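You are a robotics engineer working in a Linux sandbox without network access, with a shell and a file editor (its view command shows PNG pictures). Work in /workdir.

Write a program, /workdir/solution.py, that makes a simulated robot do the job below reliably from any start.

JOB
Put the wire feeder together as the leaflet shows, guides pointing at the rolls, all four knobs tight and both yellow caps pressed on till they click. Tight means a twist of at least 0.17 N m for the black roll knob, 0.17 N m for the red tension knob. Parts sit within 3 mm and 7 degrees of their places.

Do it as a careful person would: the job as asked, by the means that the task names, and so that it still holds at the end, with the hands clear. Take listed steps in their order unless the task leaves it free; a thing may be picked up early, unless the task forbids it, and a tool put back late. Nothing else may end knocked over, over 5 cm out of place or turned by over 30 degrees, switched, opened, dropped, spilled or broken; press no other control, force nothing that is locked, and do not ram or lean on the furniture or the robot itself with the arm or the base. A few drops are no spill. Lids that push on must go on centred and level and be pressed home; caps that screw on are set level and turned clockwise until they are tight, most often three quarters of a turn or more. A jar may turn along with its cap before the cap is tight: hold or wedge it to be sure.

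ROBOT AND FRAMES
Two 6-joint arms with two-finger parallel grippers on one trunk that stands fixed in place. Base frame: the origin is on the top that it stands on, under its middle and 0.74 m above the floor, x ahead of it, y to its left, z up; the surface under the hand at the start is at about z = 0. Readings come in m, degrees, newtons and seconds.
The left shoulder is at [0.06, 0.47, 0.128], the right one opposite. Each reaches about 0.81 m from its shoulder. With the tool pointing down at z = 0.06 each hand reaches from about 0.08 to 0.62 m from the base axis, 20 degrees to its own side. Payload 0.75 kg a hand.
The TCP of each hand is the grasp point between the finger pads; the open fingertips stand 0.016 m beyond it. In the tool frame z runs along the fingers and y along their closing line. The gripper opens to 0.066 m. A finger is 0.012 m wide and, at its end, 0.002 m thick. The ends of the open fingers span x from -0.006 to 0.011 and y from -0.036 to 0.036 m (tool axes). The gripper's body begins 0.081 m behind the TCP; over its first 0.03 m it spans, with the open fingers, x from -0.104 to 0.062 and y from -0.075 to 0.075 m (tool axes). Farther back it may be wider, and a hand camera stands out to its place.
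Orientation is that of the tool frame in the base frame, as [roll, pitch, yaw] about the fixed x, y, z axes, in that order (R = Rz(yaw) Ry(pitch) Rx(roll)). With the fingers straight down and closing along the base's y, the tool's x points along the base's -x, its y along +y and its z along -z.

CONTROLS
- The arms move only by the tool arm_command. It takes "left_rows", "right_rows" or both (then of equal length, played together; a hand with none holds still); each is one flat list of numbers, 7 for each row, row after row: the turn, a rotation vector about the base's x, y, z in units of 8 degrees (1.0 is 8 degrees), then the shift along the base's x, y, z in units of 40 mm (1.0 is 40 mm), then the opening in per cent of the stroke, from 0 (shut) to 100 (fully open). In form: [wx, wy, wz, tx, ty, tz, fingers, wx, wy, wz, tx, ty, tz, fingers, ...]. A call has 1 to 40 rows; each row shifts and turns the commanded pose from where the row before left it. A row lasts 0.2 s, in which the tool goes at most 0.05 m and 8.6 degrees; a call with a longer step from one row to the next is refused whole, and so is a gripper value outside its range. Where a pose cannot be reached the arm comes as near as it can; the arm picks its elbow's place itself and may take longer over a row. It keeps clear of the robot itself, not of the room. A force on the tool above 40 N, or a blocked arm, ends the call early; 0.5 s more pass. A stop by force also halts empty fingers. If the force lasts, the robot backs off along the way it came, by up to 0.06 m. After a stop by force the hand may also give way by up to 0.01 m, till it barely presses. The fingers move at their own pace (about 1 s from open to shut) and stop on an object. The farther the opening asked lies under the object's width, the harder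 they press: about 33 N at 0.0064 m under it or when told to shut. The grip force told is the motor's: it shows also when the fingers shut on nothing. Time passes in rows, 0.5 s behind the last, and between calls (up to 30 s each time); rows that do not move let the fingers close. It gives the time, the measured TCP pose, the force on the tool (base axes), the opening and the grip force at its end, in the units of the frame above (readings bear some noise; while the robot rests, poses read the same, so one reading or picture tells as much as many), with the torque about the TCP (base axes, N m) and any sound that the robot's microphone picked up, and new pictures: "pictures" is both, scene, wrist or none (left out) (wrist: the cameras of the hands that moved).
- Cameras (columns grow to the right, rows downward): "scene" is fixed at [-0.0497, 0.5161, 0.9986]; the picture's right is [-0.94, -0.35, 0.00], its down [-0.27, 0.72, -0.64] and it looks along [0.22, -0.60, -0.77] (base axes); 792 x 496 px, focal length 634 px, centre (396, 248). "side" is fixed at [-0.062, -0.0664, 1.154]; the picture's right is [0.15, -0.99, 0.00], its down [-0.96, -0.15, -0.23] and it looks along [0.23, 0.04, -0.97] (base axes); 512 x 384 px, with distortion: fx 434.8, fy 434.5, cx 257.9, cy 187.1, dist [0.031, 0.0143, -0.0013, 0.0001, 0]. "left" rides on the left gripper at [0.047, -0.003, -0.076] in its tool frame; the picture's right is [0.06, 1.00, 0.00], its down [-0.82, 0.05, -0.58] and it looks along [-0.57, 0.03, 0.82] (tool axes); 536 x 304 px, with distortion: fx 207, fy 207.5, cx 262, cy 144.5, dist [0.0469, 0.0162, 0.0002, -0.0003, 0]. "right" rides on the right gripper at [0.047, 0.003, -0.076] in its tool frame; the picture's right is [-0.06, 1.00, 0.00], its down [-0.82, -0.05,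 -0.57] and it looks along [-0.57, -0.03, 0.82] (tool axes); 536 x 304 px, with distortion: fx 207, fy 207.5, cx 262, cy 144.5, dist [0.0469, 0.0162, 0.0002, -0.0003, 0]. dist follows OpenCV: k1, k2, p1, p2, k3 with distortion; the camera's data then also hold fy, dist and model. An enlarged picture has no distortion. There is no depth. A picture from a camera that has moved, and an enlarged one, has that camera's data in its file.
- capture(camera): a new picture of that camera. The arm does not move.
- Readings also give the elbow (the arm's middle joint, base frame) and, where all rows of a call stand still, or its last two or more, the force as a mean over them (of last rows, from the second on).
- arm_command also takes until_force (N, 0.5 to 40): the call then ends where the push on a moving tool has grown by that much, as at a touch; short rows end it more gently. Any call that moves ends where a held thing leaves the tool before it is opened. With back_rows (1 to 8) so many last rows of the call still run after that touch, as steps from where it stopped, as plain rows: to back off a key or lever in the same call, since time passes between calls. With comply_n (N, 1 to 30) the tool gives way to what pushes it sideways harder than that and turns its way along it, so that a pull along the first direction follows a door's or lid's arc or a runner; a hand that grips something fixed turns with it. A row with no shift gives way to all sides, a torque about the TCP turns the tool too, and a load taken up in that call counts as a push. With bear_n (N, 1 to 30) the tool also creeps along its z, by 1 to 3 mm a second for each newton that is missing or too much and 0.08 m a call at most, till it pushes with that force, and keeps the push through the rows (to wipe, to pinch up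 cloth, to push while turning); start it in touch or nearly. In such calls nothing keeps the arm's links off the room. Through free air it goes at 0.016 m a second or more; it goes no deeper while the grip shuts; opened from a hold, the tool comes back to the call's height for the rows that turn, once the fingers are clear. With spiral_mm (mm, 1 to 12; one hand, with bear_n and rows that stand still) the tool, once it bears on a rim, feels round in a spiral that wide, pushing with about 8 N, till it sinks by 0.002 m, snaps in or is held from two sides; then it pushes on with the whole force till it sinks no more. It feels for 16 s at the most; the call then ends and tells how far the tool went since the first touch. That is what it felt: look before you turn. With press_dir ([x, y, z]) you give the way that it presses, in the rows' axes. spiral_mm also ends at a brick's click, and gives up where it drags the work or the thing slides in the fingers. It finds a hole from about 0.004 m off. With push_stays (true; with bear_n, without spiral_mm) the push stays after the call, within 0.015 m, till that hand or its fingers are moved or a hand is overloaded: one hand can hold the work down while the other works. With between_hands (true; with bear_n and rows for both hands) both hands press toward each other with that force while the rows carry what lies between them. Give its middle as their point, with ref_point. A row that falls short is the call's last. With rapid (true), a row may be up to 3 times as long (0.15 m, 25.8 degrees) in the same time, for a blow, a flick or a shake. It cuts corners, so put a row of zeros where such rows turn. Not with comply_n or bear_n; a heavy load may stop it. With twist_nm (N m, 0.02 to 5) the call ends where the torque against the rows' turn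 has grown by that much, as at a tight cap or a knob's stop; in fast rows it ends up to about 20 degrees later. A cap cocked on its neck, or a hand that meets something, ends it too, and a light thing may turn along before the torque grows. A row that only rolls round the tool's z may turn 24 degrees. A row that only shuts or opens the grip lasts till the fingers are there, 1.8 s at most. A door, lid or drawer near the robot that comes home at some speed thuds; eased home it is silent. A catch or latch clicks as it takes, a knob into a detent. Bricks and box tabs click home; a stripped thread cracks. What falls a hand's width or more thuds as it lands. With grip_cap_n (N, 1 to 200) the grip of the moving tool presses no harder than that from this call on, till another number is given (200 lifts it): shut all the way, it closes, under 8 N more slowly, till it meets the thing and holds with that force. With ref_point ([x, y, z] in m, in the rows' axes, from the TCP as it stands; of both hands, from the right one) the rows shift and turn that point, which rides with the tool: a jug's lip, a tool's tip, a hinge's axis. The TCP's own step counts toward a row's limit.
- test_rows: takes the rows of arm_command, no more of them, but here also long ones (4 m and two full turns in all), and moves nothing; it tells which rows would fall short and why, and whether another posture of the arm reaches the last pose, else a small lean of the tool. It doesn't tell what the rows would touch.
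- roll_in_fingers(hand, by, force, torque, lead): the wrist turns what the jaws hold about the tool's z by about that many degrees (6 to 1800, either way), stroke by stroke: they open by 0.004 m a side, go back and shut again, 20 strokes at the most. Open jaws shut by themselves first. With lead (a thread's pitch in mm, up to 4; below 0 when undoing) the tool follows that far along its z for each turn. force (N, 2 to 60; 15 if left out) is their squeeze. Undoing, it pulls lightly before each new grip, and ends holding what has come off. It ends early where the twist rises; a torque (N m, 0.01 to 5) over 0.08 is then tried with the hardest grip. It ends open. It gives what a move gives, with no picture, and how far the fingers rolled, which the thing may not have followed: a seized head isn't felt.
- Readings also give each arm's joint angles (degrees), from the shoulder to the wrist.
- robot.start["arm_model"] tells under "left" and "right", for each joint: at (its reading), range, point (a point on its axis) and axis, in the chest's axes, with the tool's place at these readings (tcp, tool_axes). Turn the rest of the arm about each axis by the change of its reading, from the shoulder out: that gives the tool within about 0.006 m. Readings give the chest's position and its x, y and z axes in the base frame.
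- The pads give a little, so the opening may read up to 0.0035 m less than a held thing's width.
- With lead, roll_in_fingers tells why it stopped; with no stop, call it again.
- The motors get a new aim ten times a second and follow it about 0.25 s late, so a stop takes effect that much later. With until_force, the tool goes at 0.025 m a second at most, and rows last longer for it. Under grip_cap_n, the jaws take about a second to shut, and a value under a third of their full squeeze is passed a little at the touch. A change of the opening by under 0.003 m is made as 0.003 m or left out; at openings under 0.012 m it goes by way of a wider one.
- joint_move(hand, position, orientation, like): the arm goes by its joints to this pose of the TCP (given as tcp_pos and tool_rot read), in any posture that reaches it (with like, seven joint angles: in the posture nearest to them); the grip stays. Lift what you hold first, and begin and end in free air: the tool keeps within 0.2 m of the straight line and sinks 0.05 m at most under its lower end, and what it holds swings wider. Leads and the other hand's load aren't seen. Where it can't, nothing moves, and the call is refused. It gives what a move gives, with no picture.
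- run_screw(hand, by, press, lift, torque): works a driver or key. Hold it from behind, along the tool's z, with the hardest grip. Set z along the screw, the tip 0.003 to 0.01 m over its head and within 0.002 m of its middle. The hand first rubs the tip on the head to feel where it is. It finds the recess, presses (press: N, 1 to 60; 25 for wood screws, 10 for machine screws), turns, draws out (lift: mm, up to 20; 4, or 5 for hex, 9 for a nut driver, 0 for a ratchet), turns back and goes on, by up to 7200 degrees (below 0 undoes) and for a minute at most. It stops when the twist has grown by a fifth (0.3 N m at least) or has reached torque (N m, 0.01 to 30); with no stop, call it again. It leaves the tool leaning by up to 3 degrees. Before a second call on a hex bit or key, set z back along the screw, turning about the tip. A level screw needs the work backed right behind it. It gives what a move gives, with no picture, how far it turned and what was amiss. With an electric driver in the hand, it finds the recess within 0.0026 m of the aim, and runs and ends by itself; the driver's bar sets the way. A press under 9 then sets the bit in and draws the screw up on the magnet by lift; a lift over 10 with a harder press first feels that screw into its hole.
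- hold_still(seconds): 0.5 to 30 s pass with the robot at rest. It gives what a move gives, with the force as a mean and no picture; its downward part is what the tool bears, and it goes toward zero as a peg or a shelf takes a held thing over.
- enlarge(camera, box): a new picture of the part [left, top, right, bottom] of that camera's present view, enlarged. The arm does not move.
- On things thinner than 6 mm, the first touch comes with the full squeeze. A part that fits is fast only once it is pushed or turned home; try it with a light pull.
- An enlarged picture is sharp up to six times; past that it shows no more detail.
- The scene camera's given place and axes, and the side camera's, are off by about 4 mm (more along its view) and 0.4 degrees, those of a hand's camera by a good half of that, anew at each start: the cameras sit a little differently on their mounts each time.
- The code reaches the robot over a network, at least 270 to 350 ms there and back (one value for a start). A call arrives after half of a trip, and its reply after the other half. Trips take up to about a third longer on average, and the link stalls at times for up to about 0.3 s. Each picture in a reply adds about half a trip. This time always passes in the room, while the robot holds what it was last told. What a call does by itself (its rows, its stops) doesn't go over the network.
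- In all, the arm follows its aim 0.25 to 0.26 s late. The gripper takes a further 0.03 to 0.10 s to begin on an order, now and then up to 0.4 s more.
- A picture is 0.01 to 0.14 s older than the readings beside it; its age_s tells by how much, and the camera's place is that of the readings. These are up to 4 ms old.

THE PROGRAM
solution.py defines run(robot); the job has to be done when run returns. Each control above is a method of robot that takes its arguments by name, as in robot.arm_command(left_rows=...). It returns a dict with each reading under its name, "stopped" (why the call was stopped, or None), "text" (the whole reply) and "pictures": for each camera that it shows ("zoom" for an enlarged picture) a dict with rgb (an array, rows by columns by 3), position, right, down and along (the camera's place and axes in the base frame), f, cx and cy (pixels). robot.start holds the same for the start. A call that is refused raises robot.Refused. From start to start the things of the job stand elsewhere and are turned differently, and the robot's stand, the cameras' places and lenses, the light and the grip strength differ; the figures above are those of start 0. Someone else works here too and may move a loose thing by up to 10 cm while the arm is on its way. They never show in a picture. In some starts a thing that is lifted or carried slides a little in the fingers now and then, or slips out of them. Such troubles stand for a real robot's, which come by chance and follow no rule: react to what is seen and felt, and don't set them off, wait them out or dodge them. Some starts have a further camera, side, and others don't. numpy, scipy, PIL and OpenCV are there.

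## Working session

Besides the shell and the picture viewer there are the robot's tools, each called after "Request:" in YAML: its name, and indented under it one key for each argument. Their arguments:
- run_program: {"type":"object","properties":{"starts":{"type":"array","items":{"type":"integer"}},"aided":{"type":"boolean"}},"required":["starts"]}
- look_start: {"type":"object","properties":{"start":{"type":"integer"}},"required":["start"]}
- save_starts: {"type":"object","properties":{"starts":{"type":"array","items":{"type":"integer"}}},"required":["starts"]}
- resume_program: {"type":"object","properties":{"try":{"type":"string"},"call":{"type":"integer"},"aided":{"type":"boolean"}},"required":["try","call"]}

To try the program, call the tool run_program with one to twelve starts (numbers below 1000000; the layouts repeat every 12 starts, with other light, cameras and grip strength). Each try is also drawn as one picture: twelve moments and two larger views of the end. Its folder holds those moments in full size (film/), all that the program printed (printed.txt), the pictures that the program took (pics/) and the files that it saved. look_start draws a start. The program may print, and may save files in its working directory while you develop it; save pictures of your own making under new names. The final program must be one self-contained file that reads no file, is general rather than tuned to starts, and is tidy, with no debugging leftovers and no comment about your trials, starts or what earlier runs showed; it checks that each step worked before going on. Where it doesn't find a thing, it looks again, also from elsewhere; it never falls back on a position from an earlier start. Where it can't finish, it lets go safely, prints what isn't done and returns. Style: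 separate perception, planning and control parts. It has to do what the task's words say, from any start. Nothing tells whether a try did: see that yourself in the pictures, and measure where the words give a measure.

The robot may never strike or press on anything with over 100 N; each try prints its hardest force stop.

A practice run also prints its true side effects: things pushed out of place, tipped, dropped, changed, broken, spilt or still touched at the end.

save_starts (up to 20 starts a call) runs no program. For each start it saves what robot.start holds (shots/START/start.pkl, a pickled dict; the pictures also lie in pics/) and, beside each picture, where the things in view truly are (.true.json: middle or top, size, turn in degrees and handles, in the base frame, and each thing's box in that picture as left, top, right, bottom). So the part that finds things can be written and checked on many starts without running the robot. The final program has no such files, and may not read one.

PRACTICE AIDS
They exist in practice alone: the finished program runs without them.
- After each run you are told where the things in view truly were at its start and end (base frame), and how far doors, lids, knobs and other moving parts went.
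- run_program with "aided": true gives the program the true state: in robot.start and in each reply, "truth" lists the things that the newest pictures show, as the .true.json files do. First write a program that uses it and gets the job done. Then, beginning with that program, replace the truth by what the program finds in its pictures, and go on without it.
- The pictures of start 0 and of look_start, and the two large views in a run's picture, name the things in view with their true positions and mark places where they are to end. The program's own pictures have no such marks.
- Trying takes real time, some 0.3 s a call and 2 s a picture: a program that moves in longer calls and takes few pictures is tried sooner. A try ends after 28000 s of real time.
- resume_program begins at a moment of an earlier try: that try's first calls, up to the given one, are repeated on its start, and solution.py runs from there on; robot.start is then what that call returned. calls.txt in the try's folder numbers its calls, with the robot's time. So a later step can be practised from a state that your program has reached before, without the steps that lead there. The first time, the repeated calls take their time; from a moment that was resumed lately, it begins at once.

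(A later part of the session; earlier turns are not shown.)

```bash
cd /workdir; cat src/40_calibration.py src/45_bench.py src/50_kinematics.py
```

```text
# =============================================================================
# Perception: where the hand truly is
# =============================================================================

class Calibration:
    """Learns from pictures of the plate and the fingers how an arm differs from its readings.

    A Kalman filter over the joints' offsets, their sag, the camera's mount, the plate's place
    and a small rest error of the tool that holds only near the posture where it was seen.
    """

    OFFSETS, SAG, MOUNT, PLATE, REST = slice(0, 6), slice(6, 8), slice(8, 14), slice(14, 20), slice(20, 26)
    SPREAD = np.r_[np.array([0.7, 0.7, 0.7, 2.5, 2.5, 2.5]) * DEG, [0.15 * DEG] * 2,
                   [0.3 * DEG] * 3, [2.5 * MM] * 3,
                   [0.02 * DEG] * 2, 1.5 * DEG, [10 * MM] * 2, 0.3 * MM,
                   [0.12 * DEG] * 3, [0.4 * MM] * 3]

    def __init__(self, chain, mount):
        self.chain, self.stated_mount = chain, mount
        self.begin(frame(-Z))

    def begin(self, plate):
        """Starts to learn afresh, from a rough pose of the plate."""
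        self.first_plate = plate
        self.state = np.zeros(len(self.SPREAD))
        self.covariance = np.diag(self.SPREAD ** 2)
        self.last_angles = self.chain.rest

    def _nearness(self, angles):
        return np.exp(-np.linalg.norm((angles - self.last_angles) * (2, 2, 2, 2, 2, 1)))

    def tool(self, angles, state=None):
        """The tool's true pose at these readings of the joints."""
        state = self.state if state is None else state
        pose, points, _ = self.chain.place(angles)
        true = angles + state[self.OFFSETS]
        true[1:3] += state[self.SAG] * np.linalg.norm(pose[:2, 3] - points[1:3, :2], axis=1) / 0.3
        return nudged(self.chain.pose(true), self._nearness(angles) * state[self.REST])

    def mount(self, state=None):
        return nudged(self.stated_mount, (self.state if state is None else state)[self.MOUNT])

    def plate(self, state=None):
        return nudged(self.first_plate, (self.state if state is None else state)[self.PLATE])

    def angles_for(self, pose, guess):
        """The readings at which the tool truly has this pose, or None where there are none near the guess."""
        angles, miss = self.chain.solve(pose, guess)
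        for _ in range(3):
            if miss > 0.02:
                return None
            angles, miss = self.chain.solve(pose @ inverse(self.tool(angles)) @ self.chain.pose(angles), angles)
        return angles if miss < 1e-4 else None

    def _observe(self, view, solid, seen_at, screens, least_support):
        """Fits a solid whose pose in the camera's frame is seen_at(state), and learns from the fit."""
        expected = seen_at(self.state)
        slopes = np.column_stack([step_between(expected, seen_at(self.state + 1e-5 * change))
                                  for change in np.eye(len(self.state))]) / 1e-5
        noise = scatter(0.03, 0.1)
        doubt = slopes @ self.covariance @ slopes.T + noise
        guesses = 40 if doubt[:3, :3].trace() > (1.5 * DEG) ** 2 else 1
        fit = locate(view, solid, expected, 2 * doubt, screens, guesses)
        if fit.support < least_support or fit.count < 40:
            print('   no fit', round(fit.support, 2), fit.count)  #D
            return False
        information = 0.3 * fit.information
        weight = np.linalg.solve(np.eye(6) + information @ doubt, information)
        miss = step_between(expected, fit.pose)
        print('   fit', round(fit.support, 2), fit.count, 'chi2', round(miss @ weight @ miss, 1), miss[:3] / DEG, miss[3:] / MM)  #D
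        if miss @ weight @ miss > 60:
            return False
        gain = self.covariance @ slopes.T @ weight
        self.state = self.state + gain @ miss
        self.covariance = self.covariance - gain @ slopes @ self.covariance
        return True

    def see_fingers(self, view, opening):
        return self._observe(view, finger_shapes(opening), lambda state: inverse(self.mount(state)), (), 0.6)

    def see_plate(self, view, angles, screens, least_support):
        keep = np.ones(len(self.state))
        keep[self.REST] = self._nearness(angles)
        self.state, self.last_angles = self.state * keep, angles
        self.covariance = self.covariance * np.outer(keep, keep) + np.diag((1 - keep ** 2) * self.SPREAD ** 2)

        def seen_at(state):
            return inverse(self.tool(angles, state) @ self.mount(state)) @ self.plate(state)
        return self._observe(view, PLATE, seen_at, screens, least_support)
# =============================================================================
# Perception: what stands on the bench
# =============================================================================

class Bench:
    """What is known of the things on the table; it learns from each picture of the hand camera."""

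    def __init__(self, calibration):
        self.calibration = calibration
        self.leaflets = []
        self.loose = []
        self.fitted = []
        self.upset = set()
        self.times_seen = np.zeros(len(TABLE_GRID))
        self.times_bare = np.zeros(len(TABLE_GRID))

    def seat(self, step):
        return self.calibration.plate() @ step.seat

    def solids(self, but=None):
        """Everything that is in the way of the hand or of the view, as (shape, pose)."""
        fixed = [(PLATE, self.calibration.plate()), (TRUNK, frame()), (ARM_BASE, frame(self.calibration.chain.shoulder * (1, 1, 0)))]
        return (fixed + [(LEAFLET, pose) for pose in self.leaflets]
                + [(step.kind.shape, self.seat(step)) for step in self.fitted if step is not but]
                + [(part.kind.shape, part.pose) for part in self.loose if part is not but])

    def screens(self, view, but=None, margin=1.5 * MM):
        return [(shape, inverse(view.pose) @ pose, margin) for shape, pose in self.solids(but)]

    def needed(self):
        return [step.kind for step in LEAFLET_STEPS if step not in self.fitted]

    def parts_of(self, kind):
        """The likeliest loose parts of a kind, no more of them than the job still needs."""
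        return sorted((part for part in self.loose if part.kind is kind), key=lambda part: -part.likeness)[:self.needed().count(kind)]

    def missing(self):
        """The kinds of which fewer parts are known than the job still needs."""
        return [kind for kind in dict.fromkeys(self.needed()) if len(self.parts_of(kind)) < self.needed().count(kind)]

    def take_in(self, picture, angles, opening, held=None, least_support=0.44):
        """Turns a picture of the hand camera into a view with its true pose, learning from the plate in it."""
        calibration, view = self.calibration, View(picture)
        view.leave_out(finger_shapes(opening), calibration.mount())
        view.pose = calibration.tool(angles) @ calibration.mount()
        screens = self.screens(view)[1:]
        if held:
            screens.append((held.kind.shape, inverse(calibration.mount()) @ held.pose, 4 * MM))
        view.shows_plate = calibration.see_plate(view, angles, screens, least_support)
        view.pose = calibration.tool(angles) @ calibration.mount()
        view.marks = Colours(view).marks
        return view

    def see_held(self, picture, opening, held):
        """Measures how a part sits in the fingers, where it may slide along the pads and turn between them."""
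        mount, view = self.calibration.mount(), View(picture)
        yaw = 0.01 if not held.kind.period else 3 if held.kind is ROLL else 0.4

        def fit_within(swing, slide, guesses):
            doubt = about_point(scatter((0.4, swing, yaw), (slide, 0.3, slide)), held.pose[:3, 3] - PINCH)
            return locate(view, held.kind.shape, inverse(mount) @ held.pose, in_axes(doubt, mount[:3, :3].T),
                          [(finger_shapes(opening), inverse(mount), 0.3 * MM)], guesses)

        near, far = fit_within(4, 2, 30), fit_within(20, 4, 80)
        fit = far if far.support * min(1.0, far.count / (0.7 * near.count + 1)) > near.support + 0.08 else near
        moved = step_between(held.pose, mount @ fit.pose)  #D
        print('   held', round(fit.support, 2), fit.count, moved[:3] / DEG, moved[3:] / MM, 'FAR' if fit is far else '', round(far.support - near.support, 2))  #D
        held.pose = mount @ fit.pose

    def see_seated(self, view, step):
        """The part that should be on a step's seat as a view shows it, or None if the view can't tell."""
        kind, to_camera, screens = step.kind, inverse(view.pose), self.screens(view, step, 0)
        expected = to_camera @ self.seat(step)
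        if np.linalg.norm(expected[:3, 3]) > 0.22 or len(EdgeSet(view, kind.shape, expected, screens)) < 90:
            return None
        doubt = in_axes(scatter((2, 2, 3 if kind.period else 0.01), (0.7, 0.7, 3)), to_camera[:3, :3])
        fit = locate(view, kind.shape, expected, doubt, screens)
        for amiss in [frame((step.rest or step.entry) * Z)] + [upright((0, 0, 0), np.pi)] * (kind.period > np.pi):
            other = locate(view, kind.shape, expected @ amiss, doubt, screens)
            if other.support > fit.support + 0.08 and other.count > 0.7 * fit.count:
                fit = other
        part = Part(kind, view.pose @ fit.pose, support=fit.support)
        patch = Patch(view, view.marks[kind.colour], part.middle, kind.shape.radius, PLATE_HEIGHT, self.solids(but=step))
        part.share, part.contrast = patch.judge(kind, part.pose)
        found = step_between(self.seat(step), part.pose)  #D
        print('   seated', step, '|', round(fit.support, 2), fit.count, found[:3] / DEG, found[3:] / MM, round(part.share, 2), round(part.contrast, 2))  #D
        return part

    def table_in(self, view):
        """How well a view shows each point of the table's grid (0 to 1)."""
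        eye, points = view.pose[:3, 3], TABLE_GRID + 5 * MM * Z
        shown = view.shows(view.pixels_of_base(points), 12)
        shown[shown] = ~hidden_by(self.solids(), eye, points[shown], 3 * MM)
        return shown * ramp(np.linalg.norm(points - eye, axis=1), 0.45, 0.3)

    def open_table(self):
        """Which points of the table's grid lie clear of everything known."""
        return np.min([shape.clearance(carry(inverse(pose), TABLE_GRID + 5 * MM * Z)) for shape, pose in self.solids()], axis=0) > 0

    def bare_table(self):
        """Which points of the table's grid lie well inside what was seen to be bare table."""
        doubtful = TABLE_GRID[self.times_bare <= 0.6 * self.times_seen + 0.1]
        inside = (np.abs(TABLE_GRID - TABLE_GRID.mean(axis=0)) < np.ptp(TABLE_GRID, axis=0) / 2 - 0.04)[:, :2].all(axis=1)
        return inside & (cKDTree(doubtful).query(TABLE_GRID)[0] > 0.032)

    def rests(self, kind):
        return kind.rests if kind in self.upset else kind.rests[:1]

    def _see_again(self, view, mark, part):
        """Measures a loose part anew where a view shows it better than any before, and forgets it if it isn't there."""
        ahead, solids = carry(inverse(view.pose), part.middle), self.solids(but=part)
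        if np.linalg.norm(ahead) > 0.42 or unit(ahead)[2] < 0.55:
            return
        patch = Patch(view, mark, part.middle, part.kind.shape.radius, part.level, solids)
        seen = Part(part.kind, part.pose, patch.distance, *patch.judge(part.kind, part.pose))
        better = seen.sharpness > 1.1 * part.sharpness
        if seen.share > 0.45 and (better or seen.contrast < 0.25):
            found = match_part(view, mark, part.kind, np.r_[part.middle[:2], part.level], self.rests(part.kind), solids)
            print('   again', part.kind.name, *np.round([found.distance, found.share, found.contrast, found.support], 2), (found.middle - part.middle) / MM)  #D
            if found.likeness > 0.95 and found.support > 0.3:
                vars(part).update(vars(found))
            elif seen.share > 0.65:
                print('   FORGET', part.kind.name, part.middle / MM)  #D
                self.loose.remove(part)

    def scan(self, view):
        """Brings the list of loose parts up to date with what a view shows."""
        eye, marks, shown = view.pose[:3, 3], view.marks, self.table_in(view)
        self.times_seen += shown
        self.times_bare += shown * view.values(marks['wood'], TABLE_GRID)
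        for part in list(self.loose):
            self._see_again(view, marks[part.kind.colour], part)

        def covers(part, other):
            return hidden_by([(part.kind.shape, part.pose)], eye, 2 * other.middle[None] - eye, 0)[0]

        wanted = {kind: self.rests(kind) for kind in self.needed()}
        spotted = spot_parts(view, marks, wanted, self.solids(), self.calibration.plate())
        for part in sorted(spotted, key=lambda part: -part.likeness - 4 * part.kind.shape.radius):
            if (part.share > 0.7 and part.likeness > 1.08 and part.support > 0.37
                    and not any(covers(part, other) or covers(other, part) for other in self.loose)):
                print('   NEW', part.kind.name, *np.round([part.distance, part.share, part.contrast, part.support], 2), part.middle / MM, round(tilt_of(part.pose) / DEG))  #D
                self.loose.append(part)
# =============================================================================
# Planning: the arm's joints
# =============================================================================

class Chain:
    """The six turning joints of an arm, from the robot's own model. Angles are in radians."""

    USED = [0, 1, 3, 4, 5, 6]

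    def __init__(self, start, side='right'):
        model = start['arm_model'][side]
        chest = frame(start['chest position'], np.transpose(start['chest axes']))
        self.rest = np.array(model['at'])[self.USED] * DEG
        self.limits = np.array(model['range'])[self.USED] * DEG
        self.points = carry(chest, np.array(model['point'])[self.USED])
        self.axes = unit(np.array(model['axis'])[self.USED] @ chest[:3, :3].T)
        self.tool = chest @ frame(model['tcp'], Rotation.from_matrix(np.transpose(model['tool_axes'])).as_matrix())
        self.shoulder = self.points[1]
        upper, fore, hand = np.diff([*self.points[[1, 2, 4]], self.tool[:3, 3]], axis=0)
        self.upper_arm, self.forearm, self.hand = np.linalg.norm([upper, fore, hand], axis=1)
        self.crank = np.arctan2(np.cross(Z, upper) @ self.axes[1], upper[2]) - self.rest[1]

    def wrist(self, pose):
        """Where the wrist is, seen from the shoulder, when the tool has this pose."""
        return pose[:3, 3] - self.hand * pose[:3, 2] - self.shoulder

    def elbow_up(self, pose):
        """About the angles that give a pose within reach, with the elbow up."""
        wrist = self.wrist(pose)
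        reach, upper, fore = np.linalg.norm(wrist), self.upper_arm, self.forearm
        slope = np.arccos(wrist[2] / reach)
        shoulder = slope - np.arccos((reach ** 2 + upper ** 2 - fore ** 2) / (2 * reach * upper)) - self.crank
        forearm = slope + np.arccos((reach ** 2 + fore ** 2 - upper ** 2) / (2 * reach * fore))
        from_forearm = (turn(Z * heading(wrist)) @ turn(Y * forearm)).T @ pose[:3, :3]
        return np.array([heading(wrist), shoulder, forearm - shoulder, heading(from_forearm[:, 2]),
                         tilt_of(from_forearm), heading(from_forearm[2] * (-1, 1, 1))])

    def place(self, angles):
        """The tool's pose at these angles, and a point and the direction of each joint's axis."""
        moved, points, axes = np.eye(4), [], []
        for point, axis, angle in zip(self.points, self.axes, angles - self.rest):
            points.append(carry(moved, point))
            axes.append(moved[:3, :3] @ axis)
            rotation = turn(axis * angle)
            moved = moved @ frame(point - rotation @ point, rotation)
        return moved @ self.tool, np.array(points), np.array(axes)

    def pose(self, angles):
        return self.place(angles)[0]

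    def slopes(self, angles):
        """The tool's pose, and its step for a small turn of each joint."""
        pose, points, axes = self.place(angles)
        return pose, np.c_[axes, np.cross(axes, pose[:3, 3] - points)].T

    def solve(self, pose, guess):
        """The angles near a guess that give a pose, and by how much (m or rad) they miss it."""
        angles = np.array(guess, float)
        for _ in range(30):
            reached, slopes = self.slopes(angles)
            miss = step_between(reached, pose)
            if np.abs(miss).max() < 1e-5:
                break
            change = np.linalg.solve(slopes.T @ slopes + 1e-5 * np.eye(6), slopes.T @ miss)
            angles += change * min(1.0, 0.5 / np.abs(change).max())
        return angles, np.abs(miss).max()
```

```bash
cd /workdir; cat src/55_planner.py src/60_arm.py
```

```text
# =============================================================================
# Planning: grasps, routes and places to look from
# =============================================================================

@dataclass
class Grasp:
    """A way to take hold of a part: the tool's pose, and the part's pose in the tool once it is held."""
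    tool: np.ndarray
    hold: np.ndarray
    width: float
    firm: bool
    opening: float = FULL_OPENING
    hover: np.ndarray = None
    cost: float = 0.0


class Planner:
    """Chooses poses and ways for the hand that it can reach and that touch nothing."""

    REACH = 0.592
    HOVER = 42 * MM
    PITCHES = np.array([0, 12, 22, 32, 42, 48, 54]) * DEG
    ROLLS = np.array([0, 10, 18]) * DEG
    DETOUR = 3.0

    def __init__(self, bench):
        self.bench, self.calibration, self.chain = bench, bench.calibration, bench.calibration.chain

    def posture(self, pose):
        """The joint readings for a true pose of the tool, or None where it has no comfortable ones."""
        if not 0.12 < np.linalg.norm(self.chain.wrist(pose)) < self.REACH:
            return None
        angles = self.calibration.angles_for(pose, self.chain.elbow_up(pose))
        if angles is None or angles[4] < 12 * DEG or abs(angles[3]) > 100 * DEG:
            return None
        return angles if (np.abs(self.chain.limits - angles[:, None]).min() > 4 * DEG
                          and (np.clip(angles, *self.chain.limits.T) == angles).all()) else None

    def above(self, pose, rise):
        """The pose raised, and drawn toward the shoulder where it would be out of reach."""
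        wrist = self.chain.wrist(pose) + rise * Z
        farthest = np.sqrt((self.REACH - MM) ** 2 - wrist[2] ** 2)
        return shifted(pose, rise * Z - wrist * (1, 1, 0) * max(0.0, 1 - farthest / np.hypot(*wrist[:2])))

    @staticmethod
    def clearance(points, solids):
        """The least distance of points from solids, up to 30 mm."""
        least = 30 * MM
        for shape, pose in solids:
            local = carry(inverse(pose), points)
            near = local[np.linalg.norm(local - shape.middle, axis=1) < shape.radius + least]
            if len(near):
                least = min(least, shape.clearance(near).min())
        return least

    def route(self, start, goal, opening, held=None):
        """Postures that lead to the goal over everything in the way, no higher than need be."""
        points, solids = hand_points(opening), self.bench.solids()
        if held:
            points = np.r_[points, carry(held.pose, held.kind.shape.points)]

        def room(pose):
            placed = carry(pose, points)
            return min(self.clearance(placed, solids), placed[:, 2].min() - 25 * MM)

        ends = [self.calibration.tool(angles) for angles in (start, goal)]
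        room_at_ends = np.array([room(pose) for pose in ends])

        def spare(pose):
            away = np.linalg.norm([pose[:3, 3] - end[:3, 3] for end in ends], axis=1)
            return room(pose) - min(22 * MM, (room_at_ends - 3 * MM + 0.2 * away).min())

        options = []
        for height in (0, 0.09, 0.12, 0.15, 0.19, 0.25, 0.32):
            vias = [self.posture(self.above(pose, height - pose[2, 3])) for pose in ends if pose[2, 3] < height]
            if any(via is None for via in vias):
                continue
            path = [*vias, goal]
            samples = np.concatenate([np.linspace(a, b, 3 + int(np.abs((b - a) * (1, 1, 1, 0.5, 0.5, 0.25)).max() / 0.04))
                                      for a, b in zip([start, *path], path)])
            options.append((min(spare(self.calibration.tool(angles)) for angles in samples), path))
            if options[-1][0] >= 0:
                break
        if options[-1][0] < 0: print('   ROUTE TIGHT', [round(o[0] / MM) for o in options])  #D
        return max(options, key=lambda option: option[0])[1]

    def pinches(self, part, firm, pitch, roll):
        """The grasps of a part for which the tool leans this much from the vertical."""
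        for spin, (point, closing, width) in itertools.product(part.kind.spins, part.kind.grips if firm else part.kind.spare_grips):
            pose = part.pose @ spin
            point, closing = carry(pose, point), pose[:3, :3] @ closing
            if abs(closing[2]) > 0.14:
                continue
            sides = (closing, -closing) if part.kind.period > np.pi else (closing,)
            for across, lean in itertools.product(sides, {(r, p, 0.0) for r in (-roll, roll) for p in (-pitch, pitch)}):
                down = unit(across[2] * across - Z)
                axes = np.column_stack([np.cross(across, down), across, down]) @ turn(lean)
                tool = frame(point - axes @ PINCH, axes)
                too_deep = max(0.0, 1.5 * MM - carry(tool, hand_points(width + 16 * MM))[:, 2].min()) / -axes[2, 2]
                if too_deep < 5.5 * MM:
                    tool = shifted(tool, -too_deep * axes[:, 2])
                    yield Grasp(tool, inverse(tool) @ turned_about(pose, point, turn_onto(across, axes[:, 1])), width, firm)

    def _weigh(self, grasp, solids, angles):
        """Sets a grasp's opening, hover posture and cost; tells whether it can be done."""
        hover_pose = self.above(grasp.tool, self.HOVER)
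        grasp.hover = self.posture(hover_pose)
        if grasp.hover is None or abs(grasp.hover[5]) > 160 * DEG or self.posture(grasp.tool) is None:
            return False
        way_down = [nudged(grasp.tool, share * step_between(grasp.tool, hover_pose)) for share in (0, 0.4)]
        rooms = []
        for gap in (12 * MM, 8 * MM, 5 * MM):
            opening = min(grasp.width + 2 * gap, FULL_OPENING)
            points = np.concatenate([carry(pose, hand_points(opening)) for pose in way_down])
            rooms.append((min(self.clearance(points, solids), 2 * gap), opening))
            if rooms[-1][0] > gap:
                break
        room, grasp.opening = max(rooms)
        grasp.cost = 10 * np.exp(-room / (5 * MM)) + 0.15 * abs(grasp.hover[5] - angles[5])
        return room > 1.5 * MM

    def placement(self, step, hold, angles):
        """The best way to bring a held part to its seat: (cost, turn of the part on the seat), or None."""
        pinch = carry(inverse(hold), PINCH)
        if tilt_of(FINGERS_DOWN @ hold) > 15 * DEG or np.linalg.norm(pinch[:2] - np.array(step.leading) * MM) > 12 * MM:
            return None
        out_of_view = carry(hold, step.kind.shape.points)[:, 0].max() > 45 * MM
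        points, solids, options = hand_points(step.kind.grips[0][2] + 10 * MM), self.bench.solids(), []
        for spin in step.kind.spins[::1 if step.kind.period else 3]:
            tool = self.bench.seat(step) @ spin @ inverse(hold)
            posture = self.posture(tool)
            if posture is not None and abs(posture[5]) < 160 * DEG:
                room = self.clearance(carry(tool, points) + (step.rest + 2 * MM) * Z, solids)
                if room > 0:
                    options.append((4 * np.exp(-room / (2 * MM)) + 0.15 * abs(posture[5] - angles[5]) + 1.5 * out_of_view, spin))
        return min(options, key=lambda option: option[0], default=None)

    @staticmethod
    def best_rest(kind, hold, width):
        """The most upright way in which a part held like this can be laid on the table."""
        depths = [-carry(rest @ inverse(hold), hand_points(width + 20 * MM))[:, 2].min() for rest in kind.rests]
        return kind.rests[np.argmin(np.maximum(depths, 4 * MM))]

    def grasp_for(self, part, step, angles):
        """The best grasp of a part, or None. One that can't take it straight to its seat has the cost of a detour."""
        def least_cost(firm, pitch, roll):
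            return 3 * pitch + 12 * roll + (0 if firm and np.hypot(pitch, roll) < 15 * DEG else self.DETOUR)

        solids, best = self.bench.solids(but=part), None
        for way in sorted(itertools.product((True, False), self.PITCHES, self.ROLLS), key=lambda way: least_cost(*way)):
            for grasp in self.pinches(part, *way):
                rest = self.best_rest(part.kind, grasp.hold, grasp.width)
                cost = least_cost(*way) + 2 * self.DETOUR * tilt_of(rest)
                if (best and cost >= best.cost) or not self._weigh(grasp, solids, angles):
                    continue
                grasp.cost += cost
                if cost < self.DETOUR and not (best and grasp.cost >= best.cost):
                    placement = self.placement(step, grasp.hold, grasp.hover)
                    grasp.cost += min(placement[0], 0.9 * self.DETOUR) if placement else self.DETOUR
                if not best or grasp.cost < best.cost:
                    best = grasp
            if best and best.cost <= least_cost(*way):
                break
        return best

    def set_down(self, held, width, angles):
        """A pose for a held part on a free spot of the table within easy reach, or None."""
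        solids, here = self.bench.solids(), self.calibration.tool(angles)[:3, 3]
        out = TABLE_GRID - self.chain.shoulder * (1, 1, 0)
        spots = TABLE_GRID[(np.abs(np.linalg.norm(out, axis=1) - 0.36) < 0.16) & self.bench.bare_table()]
        room = np.min([shape.clearance(carry(inverse(pose), spots + 5 * MM * Z)) for shape, pose in solids], axis=0)
        merit = np.minimum(room - held.kind.shape.radius, 45 * MM) - 0.05 * np.linalg.norm(spots - here, axis=1)
        points, rest = hand_points(min(width + 24 * MM, FULL_OPENING)), self.best_rest(held.kind, held.pose, width)
        for spot in spots[np.argsort(-merit)[:90:3]]:
            options = []
            for yaw in np.arange(0, 360, 30) * DEG:
                pose = upright(spot, yaw) @ rest
                tool = pose @ inverse(held.pose)
                posture = self.posture(tool)
                if (posture is not None and self.clearance(carry(tool, points), solids) > 12 * MM
                        and self.posture(self.above(tool, self.HOVER)) is not None):
                    options.append((abs(posture[5] - angles[5]) + abs(posture[3]), pose))
            if options:
                return min(options, key=lambda option: option[0])[1]
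        return None

    def viewpoints(self):
        """Poses of the tool from which to look over the table."""
        return [upright(self.chain.shoulder * (1, 1, 0) + turn(Z * way) @ (out, 0, 0.19), yaw) @ FINGERS_DOWN
                for out in (0.2, 0.3, 0.4, 0.5) for way in np.arange(0, 111, 15) * DEG for yaw in np.arange(0, 360, 45) * DEG]

    def best_viewpoint(self, view, viewpoints, interest, angles):
        """Takes from a list the viewpoint that shows most of the table's points of interest, and gives its posture."""
        points, solids, mount = hand_points(FULL_OPENING), self.bench.solids(), self.calibration.mount()
        here = self.calibration.tool(angles)

        def gain(pose):
            grid = carry(inverse(pose @ mount), TABLE_GRID)
            effort = np.abs(step_between(here, pose)) @ (0.1, 0.1, 0.1, 1, 1, 1)
            return (interest * view.shows(view.pixels(grid), 12) * ramp(np.linalg.norm(grid, axis=1), 0.5, 0.3)).sum() / (2 + effort)

        viewpoints.sort(key=gain)
        while viewpoints:
            pose = viewpoints.pop()
            posture = self.posture(pose)
            if posture is not None and self.clearance(carry(pose, points), solids) >= 30 * MM:
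                return posture
        return None
# =============================================================================
# Control: the arm
# =============================================================================

class Setback(Exception):
    """A move didn't work out; the step is taken up again after a fresh look."""


class Arm:
    """Moves the right arm and its fingers, and keeps its latest readings.

    Every move counts from where the arm is measured to be, which takes out its sag. A joint trails
    its command by its SLACK, so one that changes direction is given that much ahead.
    """

    ROW_TURN, ROW_ROLL, ROW_SHIFT = 8 * DEG, 23 * DEG, 40 * MM
    SLACK = np.array([0.12, 0.58, 0.45, 0.12, 0.2, 0.2]) * DEG
    STILL = np.zeros(6)

    def __init__(self, robot):
        self.robot = robot
        self.chain = Chain(robot.start)
        self.aperture = 100.0
        self.trailing = np.zeros(6)
        self.sounds = []
        self._take(robot.start)

    def _take(self, reply):
        self.reply = reply
        pose = frame(self.reading('tcp_pos'), Rotation.from_euler('xyz', self.reading('tool_rot') * DEG).as_matrix())
        self.angles = self.chain.solve(pose, self.reading('joint angles')[Chain.USED] * DEG)[0]
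        self.opening = float(self.reading('grip_width'))
        if reply.get('heard'):
            self.sounds.append(str(reply['heard']))
        if reply.get('heard') or reply.get('stopped'): print('   >>', reply.get('heard'), '|', reply['stopped'])  #D
        return reply

    def reading(self, name):
        return np.array(self.reply[f'right_{name}'], float)

    def send(self, steps, **options):
        """Plays steps of the tool (rotation vector and shift), one to a row; gives why it stopped, if it did."""
        steps = np.reshape(steps, (-1, 6))
        rows = np.c_[steps[:, :3] / self.ROW_TURN, steps[:, 3:] / self.ROW_SHIFT, np.full(len(steps), self.aperture)]
        return self._take(self.robot.arm_command(right_rows=rows.ravel().tolist(), **options))['stopped']

    def follow(self, path, pace=1.0, **options):
        """Goes through a list of postures; tells whether it got to the end unhindered."""
        steps = []
        for start, end in zip([self.angles, *path], path):
            lead = np.clip(self.trailing + self.SLACK * (end - start) / (0.6 * DEG), -self.SLACK, self.SLACK) - self.trailing
            self.trailing += lead
            count, excess = 1, np.inf
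            while excess > 1:
                poses = [self.chain.pose(angles) for angles in np.linspace(start, end, count + 1)]
                leg = np.array([step_between(*pair) for pair in zip(poses, poses[1:])])
                excess = max(np.linalg.norm(leg[:, :3], axis=1).max() / self.ROW_TURN,
                             np.linalg.norm(leg[:, 3:], axis=1).max() / (pace * self.ROW_SHIFT))
                count = max(count + 1, int(count * excess))
            steps += [step_between(poses[0], self.chain.pose(start + lead)), *leg]
        steps.append(self.STILL)
        return not any(self.send(steps[i:i + 40], **options) for i in range(0, len(steps), 40))

    def roll(self, axis, angle, sink=0.0, **options):
        """Turns the tool about an axis along its fingers; gives why it stopped, if it did."""
        count = int(abs(angle) / self.ROW_ROLL) + 1
        return self.send([np.r_[axis * angle, -sink * Z] / count] * count, **options)

    def bear(self, force, rows, steps=(), **options):
        """Sinks for so many rows, until the tool bears down with this force, and keeps that up through the steps."""
        return self.send([self.STILL] * rows + list(steps), bear_n=force, press_dir=[0.0, 0.0, -1.0], **options)

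    def set_opening(self, opening):
        """The opening that the fingers take during the next move."""
        self.aperture = float(np.clip(100 * opening / FULL_OPENING, 0, 100))

    def open(self, opening):
        if self.aperture == 0:
            self.trailing = np.zeros(6)
        self.set_opening(opening)
        self.send([self.STILL])

    def shut(self, force=200):
        self.set_opening(0)
        self.send([self.STILL] * 2, grip_cap_n=force)
```

```bash
cd /workdir; cat src/70_job.py; cat dev/build.py dev/logwrap.py dev/data.py dev/seat1.py dev/seat2.py dev/ed.py
```

```text
# =============================================================================
# Control: the job
# =============================================================================

class Fitter:
    """Carries out the leaflet's steps with the right hand, looking and feeling as it goes."""

    TRIES = 8
    TIGHT = 0.33

    def __init__(self, robot, arm, plate):
        self.robot, self.arm = robot, arm
        mount = inverse(arm.chain.pose(Arm(robot).angles)) @ View(robot.start['pictures']['right']).pose
        self.calibration = Calibration(arm.chain, mount, plate)
        self.bench = Bench(self.calibration)
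        self.planner = Planner(self.bench)
        self.held = None
        self.grasp = None
        self.view = None

    # ---- looking

    def tool(self):
        return self.calibration.tool(self.arm.angles)

    def picture(self):
        return self.robot.capture(camera='right')['pictures']['right']

    def look(self):
        """Takes a picture with the hand camera and learns from it about the held part or the loose ones."""
        picture = self.picture()
        self.view = self.bench.take_in(picture, self.arm.angles, self.arm.opening, self.held)
        if self.held:
            self.bench.see_held(picture, self.arm.opening, self.held)
        else:
            self.bench.scan(self.view)
        return self.view

    def get_bearings(self):
        """Looks at the plate from several sides to learn the arm's errors, and finds the leaflets."""
        views = []
        for shift, yaw in (((-0.06, 0, 0.2), 180), ((-0.02, -0.1, 0.17), 235), ((0, -0.07, 0.09), 275),
                           ((-0.03, 0.06, 0.16), 140), ((0, 0.05, 0.085), 95)):
            pose = upright(self.calibration.plate()[:3, 3] + shift, yaw * DEG) @ FINGERS_DOWN
            if self.planner.posture(pose) is None:
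                continue
            self.travel(self.planner.posture(pose))
            picture = self.picture()
            self.calibration.see_fingers(View(picture), self.arm.opening)
            views.append(self.bench.take_in(picture, self.arm.angles, self.arm.opening))
        if sum(view.shows_plate for view in views) < 3:
            raise Setback('the feeder plate is not where it seemed to be')
        fixed = [View(picture) for name, picture in self.robot.start['pictures'].items() if name in ('scene', 'side')]
        self.bench.leaflets = find_leaflets(views + fixed, [1.0] * len(views) + [0.3] * len(fixed))
        for self.view in views:
            self.bench.scan(self.view)

    def search(self, kinds, near=None, looks=12):
        """Looks over the table, first around a given place, until no part of these kinds is missing."""
        interest = 1.0 / (1 + 10 * self.bench.times_seen) if near is None else np.exp(-np.linalg.norm(TABLE_GRID - near, axis=1) / 0.06)
        interest = interest * self.bench.open_table()
        viewpoints = self.planner.viewpoints()
        for _ in range(looks):
            if not set(kinds) & set(self.bench.missing()):
                return
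            posture = self.planner.best_viewpoint(self.view, viewpoints, interest, self.arm.angles)
            if posture is None:
                return
            print('  search', [k.name for k in self.bench.missing()])  #D
            self.travel(posture, FULL_OPENING)
            interest = interest * (1 - 0.9 * self.bench.table_in(self.look()))

    # ---- moving

    def move(self, path, pace=1.0):
        unhindered = self.arm.follow(path, pace)
        self.check_hold()
        if not unhindered:
            raise Setback(f'a move was stopped: {self.arm.reply["stopped"]}')

    def check_hold(self):
        if self.held and abs(self.arm.opening + MM - self.grasp.width) > 4 * MM:
            self.held = None
            raise Setback('the part is not in the fingers')

    def travel(self, posture, opening=None):
        """Goes to a posture over whatever is in the way, the fingers taking a new opening as it goes."""
        if opening:
            self.arm.set_opening(opening)
        self.move(self.planner.route(self.arm.angles, posture, max(opening or 0, self.arm.opening), self.held))

    def go(self, pose, pace):
        """A short, straight move."""
        posture = self.calibration.angles_for(pose, self.arm.angles)
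        if posture is None:
            raise Setback('a pose is out of reach')
        self.move([posture], pace)
        miss = step_between(pose, self.tool())
        print(f"   t={self.arm.reply['t']} miss", miss[:3] / DEG, miss[3:] / MM, 'F', self.arm.reading('ft_force'))  #D
        return miss[3:]

    def rise(self, height):
        self.go(self.planner.above(self.tool(), height), 0.4)

    def lower_to(self, pose, tolerance, last_leg):
        """Comes down to a pose in stages, each making up for where the soft joints left the one before."""
        for again in range(3):
            if again:
                self.go(self.planner.above(pose, last_leg + 20 * MM), 0.4)
            if np.hypot(*self.go(self.planner.above(pose, last_leg), 0.25)[:2]) > 3.5 * MM:
                self.go(self.planner.above(pose, last_leg - 3 * MM), 0.12)
            miss = self.go(pose, 0.12)
            if miss[2] > 8 * MM:
                raise Setback('something is in the way')
            if miss[2] > 2 * MM:
                miss = self.go(pose, 0.12)
            if np.hypot(*miss[:2]) < tolerance:
                break
        return miss

    # ---- fetching

    def pick_up(self, step):
        """Finds a part for the step, checks from close by that it is still there, and lifts it."""
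        for _ in range(6):
            part, grasp = self.choose(step)
            self.travel(grasp.hover, grasp.opening)
            planned_at, part.seen_from = part.pose, np.inf
            self.look()
            if part not in self.bench.loose:
                print('  GONE')  #D
                self.search([step.kind], planned_at[:3, 3])
            elif np.abs(step_between(planned_at, part.pose) * (0.05, 0.05, 0.05, 1, 1, 1)).max() < 6 * MM:
                break
        else:
            raise Setback('the part does not stay where it was seen')
        goal = part.pose @ inverse(planned_at) @ grasp.tool
        print('  grasp', goal[:3, 3] / MM, 'lean', round(180 - tilt_of(goal) / DEG), 'q', grasp.hover / DEG, 'open', grasp.opening / MM, 'cost', round(grasp.cost, 2))  #D
        miss = self.lower_to(goal, 2.5 * MM, 22 * MM)
        if np.linalg.norm(miss) > 7 * MM:
            raise Setback('the fingers did not get down beside the part')
        self.arm.shut()
        self.bench.loose.remove(part)
        self.held, self.grasp = Part(part.kind, shifted(grasp.hold, (inverse(self.tool()) @ goal)[:3, 3] * (1, 0, 1))), grasp
        print('   width', self.arm.opening / MM, self.arm.reading('grip_force'))  #D
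        self.check_hold()
        self.rise(self.planner.HOVER)

    def choose(self, step):
        """The known part that is best to take for a step, and the grasp for it."""
        for _ in range(2):
            parts = [part for part in self.bench.loose if part.kind is step.kind]
            options = [(part, self.planner.grasp_for(part, step, self.arm.angles)) for part in parts]
            options = [(part, grasp) for part, grasp in options if grasp]
            if options:
                return min(options, key=lambda option: option[1].cost)
            self.search([step.kind], looks=20)
        raise Setback('no such part was found where the hand can take it')

    def let_go(self, gap=5 * MM):
        """Opens the fingers a little, and draws them up without brushing the part."""
        holding = self.tool()
        self.held = None
        self.arm.open(self.arm.opening + MM + 2 * gap)
        self.go(self.planner.above(holding, 50 * MM), 0.35)

    def set_down(self):
        """Stands the held part on a free spot, to take it up again in a better way."""
        spot = self.planner.set_down(self.held, self.grasp.width, self.arm.angles)
        if spot is None:
            raise Setback('there is no free spot to set the part down')
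        print('  set down at', spot[:3, 3] / MM, tilt_of(spot) / DEG)  #D
        self.travel(self.planner.posture(self.planner.above(spot @ inverse(self.held.pose), self.planner.HOVER)))
        self.look()
        self.lower_to(shifted(spot @ inverse(self.held.pose), 3 * MM * Z), 6 * MM, 15 * MM)
        self.arm.bear(4, 5)
        place = (self.tool() @ self.held.pose)[:3, 3]
        print('   down', (place - spot[:3, 3]) / MM)  #D
        self.bench.loose.append(Part(self.held.kind, shifted(spot, (place - spot[:3, 3]) * (1, 1, 0))))
        self.let_go(10 * MM)
        self.look()

    # ---- fitting

    def off_seat(self, step):
        """How far the held part is from its seat: aside, and above."""
        offset = (self.tool() @ self.held.pose)[:3, 3] - self.bench.seat(step)[:3, 3]
        print(f"   t={self.arm.reply['t']} off seat", offset / MM, 'tilt', round(tilt_of(self.tool() @ self.held.pose) / DEG, 1))  #D
        return np.linalg.norm(offset[:2]), offset[2]

    def is_down(self, step):
        aside, above = self.off_seat(step)
        return aside < 4 * MM and above < step.rest + 2.2 * MM

    def insert(self, step):
        """Brings the held part over its seat and works it down; tells whether the grasp allowed that."""
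        for _ in range(4):
            placement = self.planner.placement(step, self.held.pose, self.arm.angles)
            if placement is None:
                return False

            def over_seat(height):
                return shifted(self.bench.seat(step) @ placement[1] @ inverse(self.held.pose), (step.entry + height) * Z)

            self.travel(self.planner.posture(over_seat(34 * MM)))
            self.look()
            if self.planner.placement(step, self.held.pose, self.arm.angles) is None:
                return False
            self.lower_to(over_seat(3 * MM), 1.8 * MM, 12 * MM)
            self.sink(step)
            for stage in range(3):
                self.check_hold()
                if self.is_down(step):
                    break
                self.feel_in(step, stage)
            self.check_hold()
            self.look()
            if self.is_down(step):
                return True
            self.go(over_seat(40 * MM), 0.3)
        raise Setback('the part does not go down onto its seat')

    def sink(self, step):
        """Bears down lightly for as long as the part goes down."""
        before, above = np.inf, self.off_seat(step)[1]
        while step.rest + MM < above < before - 2 * MM:
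            self.arm.bear(5, 4 + int((above - step.rest) / (3 * MM)))
            before, above = above, self.off_seat(step)[1]

    def feel_in(self, step, stage):
        """Seeks the fit for a part that bears on a rim: in a spiral, or by turning it to and fro."""
        print('   FEEL', stage)  #D
        partly_in = self.off_seat(step)[1] < step.entry - 3.5 * MM
        if step.kind.period and (stage == 1) != partly_in:
            self.arm.bear(4, 0, np.repeat((1, -1, -1, 1), 4)[:, None] * np.r_[Z * DEG, 0, 0, 0])
            self.sink(step)
        else:
            self.arm.bear(6, 2, spiral_mm=4)

    def press_home(self, step):
        """Presses the held cap down till it clicks."""
        for force in (14, 22, 30):
            if self.clicked():
                return
            self.arm.bear(force, 10)
            self.off_seat(step)  #D
        if not self.clicked():
            raise Setback('the cap did not click')

    def clicked(self):
        return any(word in sound for sound in self.arm.sounds for word in ('snap', 'click'))

    def over_knob(self, step, height, roll):
        """The posture for gripping a knob that stands this high over its seat, with the wrist rolled so."""
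        seat, tool = self.bench.seat(step), self.tool()
        place = seat[:3, 3] + (height + step.kind.grips[0][0][2] + PINCH[2] + 1.5 * MM) * Z
        pose = upright(place, heading(tool[:3, 0]) + self.arm.angles[5] - roll) @ FINGERS_DOWN
        return self.calibration.angles_for(pose, np.r_[self.arm.angles[:5], roll])

    def centre_on_knob(self, step, height, tolerance):
        posture = self.over_knob(step, height, self.arm.angles[5])
        for _ in range(3):
            miss = step_between(self.calibration.tool(posture), self.tool())
            if np.linalg.norm(miss * (0.05, 0.05, 0, 1, 1, 0.5)) < tolerance:
                break
            self.go(self.calibration.tool(posture), 0.3)
        return posture

    def regrip_knob(self, step, height, roll, force):
        """Lets go of the knob, rolls the wrist back and grips again; gives the axis to turn about."""
        arm = self.arm
        self.held = None
        arm.open(step.kind.grips[0][2] + 20 * MM)
        self.centre_on_knob(step, height, 3 * MM)
        arm.roll(arm.chain.pose(self.over_knob(step, height, roll))[:3, 2], roll - arm.angles[5])
        posture = self.centre_on_knob(step, height, 1.5 * MM)
        arm.shut(force)
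        if abs(arm.opening - step.kind.grips[0][2] + MM) > 4 * MM:
            raise Setback('the knob is not between the fingers')
        return arm.chain.pose(posture)[:3, 2]

    def screw_down(self, step):
        """Runs a knob down its thread with a light grip, then tightens it slowly with the full one."""
        arm, height = self.arm, step.rest - MM
        for _ in range(14):
            axis = self.regrip_knob(step, height, -163 * DEG, 15)
            stopped = arm.roll(axis, 325 * DEG, sink=MM, twist_nm=0.15)
            print(f"   t={arm.reply['t']} stroke", round(arm.angles[5] / DEG), arm.reading('ft_torque')[2], arm.opening)  #D
            height = max(0.0, height - MM)
            if (stopped or arm.reading('ft_torque')[2] > 0.13) and self.tighten(step, height):
                return
        raise Setback('the knob does not get tight')

    def tighten(self, step, height):
        axis, twists = self.regrip_knob(step, height, -60 * DEG, 200), []
        while len(twists) < 20 and (len(twists) < 4 or max(twists[-3:]) > 0.12):
            self.arm.roll(axis, 4 * DEG)
            twists.append(self.arm.reading('ft_torque')[2])
            if len(twists) > 1 and min(twists[-2:]) >= self.TIGHT - 0.04 and max(twists[-2:]) >= self.TIGHT:
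                print('   tight', [float(t) for t in twists])  #D
                return True
        print('   not tight', [float(t) for t in twists])  #D
        return False

    def carry_out(self, step):
        """One go at a step, from finding the part to checking it on its seat."""
        for _ in range(4):
            if not self.held:
                self.pick_up(step)
            self.arm.sounds.clear()
            if self.grasp.firm and self.insert(step):
                break
            self.set_down()
        else:
            raise Setback('the part cannot be taken up in a way that fits')
        if step.fastening == 'snap':
            self.press_home(step)
        elif step.fastening == 'thread':
            self.screw_down(step)
        self.bench.fitted.append(step)
        self.let_go()
        self.arm.open(FULL_OPENING)
        self.bench.see_seated(self.look(), step)

    def do(self, step):
        print('=====', step, 'call', len(self.robot.log) - 1)  #D
        for _ in range(self.TRIES):
            try:
                return self.carry_out(step)
            except Setback as setback:
                print(f'{step}: {setback}; trying again')
                print('  SETBACK at call', len(self.robot.log) - 1)  #D
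                place = self.tool()[:3, 3] * (1, 1, 0)
                self.rise(50 * MM)
                if not self.held:
                    self.arm.open(FULL_OPENING)
                    self.look()
                    self.search([step.kind], place)
        raise Setback(f'{step} is not fitted')


def run(robot):
    arm = Arm(robot)
    plate = find_plate([View(picture) for name, picture in robot.start['pictures'].items() if name != 'left'])
    fitter = Fitter(robot, arm, plate)
    global FITTER; FITTER = fitter  #D
    fitter.get_bearings()
    fitter.search(fitter.bench.missing())
    for step in LEAFLET_STEPS:
        fitter.do(step)
    fitter.rise(0.08)
import glob,sys
def source(upto='zz'):
    return '\n\n'.join(open(f).read().rstrip()+'\n' for f in sorted(glob.glob('/workdir/src/*.py')) if f.split('/')[-1][:2]<=upto)
if __name__=='__main__':
    s=source()
    open('/workdir/dev/feeder.py','w').write(s)
    if len(sys.argv)>1:
        if sys.argv[1]!='final':
            s=s.replace("import itertools\n","import os as _os\n_os.environ['OPENBLAS_NUM_THREADS']='1'\nimport itertools\n",1); res=None
            for f in sys.argv[1:]:
                if ':' in f: res=(f.split(':')[0],int(f.split(':')[1]))
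                elif f!='dev': s+='\n\n'+open(f).read()
            s+=f'\n_RESUME={res!r}\n'+open('/workdir/dev/logwrap.py').read()
        else: s=''.join(l for l in s.splitlines(True) if not l.rstrip().endswith('#D'))
        open('/workdir/solution.py','w').write(s)

# ---- development wrapper ----
import pickle as _pk, time as _tm, traceback as _tb, cv2 as _cv
class _Log:
    def __init__(s, robot):
        s._r=robot; s.Refused=robot.Refused; s.log=[]; s._old=[]
        if _RESUME:
            s._old=_pk.load(open(f'/workdir/runs/{_RESUME[0]}/log.pkl','rb'))[:_RESUME[1]+1]; s.start=s._replay('start')
        else: s.start=robot.start; s._add('start',{},robot.start)
    def _replay(s,name):
        e=s._old.pop(0); s.log.append(e); assert e[0]==name,(len(s.log),e[0],name)
        if 'refused' in e[2]: raise s.Refused(e[2]['refused'])
        return {**e[2],'pictures':{c:{**p,'rgb':_cv.imdecode(np.frombuffer(p['png'],np.uint8),1)} for c,p in e[2]['pictures'].items()}}
    def _add(s,name,kw,r):
        q={k:v for k,v in r.items() if k!='pictures'}
        q['pictures']={c:{**{k:v for k,v in p.items() if k!='rgb'},'png':_cv.imencode('.png',p['rgb'])[1].tobytes()} for c,p in r.get('pictures',{}).items()}
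        s.log.append((name,kw,q))
    def __getattr__(s,name):
        def g(**kw):
            if s._old: return s._replay(name)
            try: r=getattr(s._r,name)(**kw)
            except s.Refused as e:
                s.log.append((name,kw,{'refused':str(e),'pictures':{}})); raise
            s._add(name,kw,r); return r
        return g
_run=run
def run(robot):
    global LOG
    L=LOG=_Log(robot); t0=_tm.time(); _cv.setNumThreads(1)
    import sys as _sys
    _so=_sys.stdout; _sys.stdout=open('out.txt','w',buffering=1)
    try: _run(L)
    except Exception: print(_tb.format_exc()); print(_tb.format_exc()[-600:],file=_so)
    finally:
        _sys.stdout.close(); _sys.stdout=_so
        print('real time',round(_tm.time()-t0),'cpu',round(_tm.process_time()),'calls',len(L.log))
        _pk.dump(L.log,open('log.pkl','wb'))
"""Labelled hand views: for each run, the views without a held part, with the true loose parts in the calibration's frame."""
from util import *
import feeder as F, os
from feeder import *
exec(open('/workdir/dev/aid.py').read())
def runs(): return [d.split('/')[-2] for d in sorted(glob.glob('/workdir/runs/*/views.pkl'))]
def views(run,held=False):
    V=pickle.load(open(f'/workdir/runs/{run}/views.pkl','rb')); L=load(run); lay=int(run.split('start')[1])%12
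    true_plate=upright((.27,-.22 if lay==7 else -.17,.035),-90*DEG)
    for d in V:
        if bool(d['held'])!=held or d['call']>=len(L): continue
        r=L[d['call']][2]; v=View(pic(r['pictures']['right'])); v.leave_out(finger_shapes(d['opening']),d['mount']); v.pose=d['pose']
        v.marks=Colours(v).marks
        T=d['plate']@inverse(true_plate)
        c=Calibration(Chain(L[0][2]),d['mount'],d['plate']); b=Bench(c); b.leaflets=V[-1]['leaflets']; b.fitted=[LEAFLET_STEPS[i] for i in d['fitted']]
        parts=[Part(TN[t['name']],T@true_pose(t)) for t in r['truth'] if t['name'] in TN and t['centre'][2]<.03 and t.get('tilt',0)<20]
        yield d,v,b,parts,r
from data import *
import io,contextlib,time
cv2.setNumThreads(1); O=[]
for run in runs()[int(sys.argv[1])::2]:
    n=0
    for d,v,b,parts,r in views(run):
        if len(b.fitted)==n: continue
        n=len(b.fitted)
        for s in b.fitted:
            with contextlib.redirect_stdout(io.StringIO()): p=b.see_seated(v,s)
            e=step_between(b.seat(s),p.pose) if p else None
            O.append((run,d['call'],s.kind.name,s is b.fitted[-1],p and (p.support,p.contrast,p.share,np.linalg.norm(e[:3])/DEG,np.hypot(*e[3:5])/MM,e[5]/MM)))
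pickle.dump(O,open(f'../tmp/seat{sys.argv[1]}.pkl','wb'))
from util import *
O=sum((pickle.load(open(f'../tmp/seat{i}.pkl','rb')) for i in (0,1)),[])
print('own unseen',[(o[0],o[1],o[2]) for o in O if o[3] and not o[4]])
for k in sorted({o[2] for o in O}):
    v=np.array([o[4] for o in O if o[2]==k and o[4]]); print(k.ljust(17),len(v),'p3',np.percentile(v,3,0),'med',np.median(v,0),'p97',np.percentile(v,97,0)[3:])
for o in O:
    if o[4] and (o[4][0]<.3 or o[4][1]<.4 or o[4][3]>6 or o[4][4]>2.5 or o[4][5]>3): print(o[:4],np.array(o[4]))
import glob
def path(f): return glob.glob(f'/workdir/src/{f}*')[0] if '/' not in f else f
def sub(f,a,b,cnt=1):
    f=path(f); s=open(f).read(); assert a in s,(f,a); open(f,'w').write(s.replace(a,b,cnt))
def between(f,a,b,new):
    f=path(f); s=open(f).read(); i=s.index(a); j=s.index(b,i) if b else len(s); open(f,'w').write(s[:i]+new+s[j:])
```

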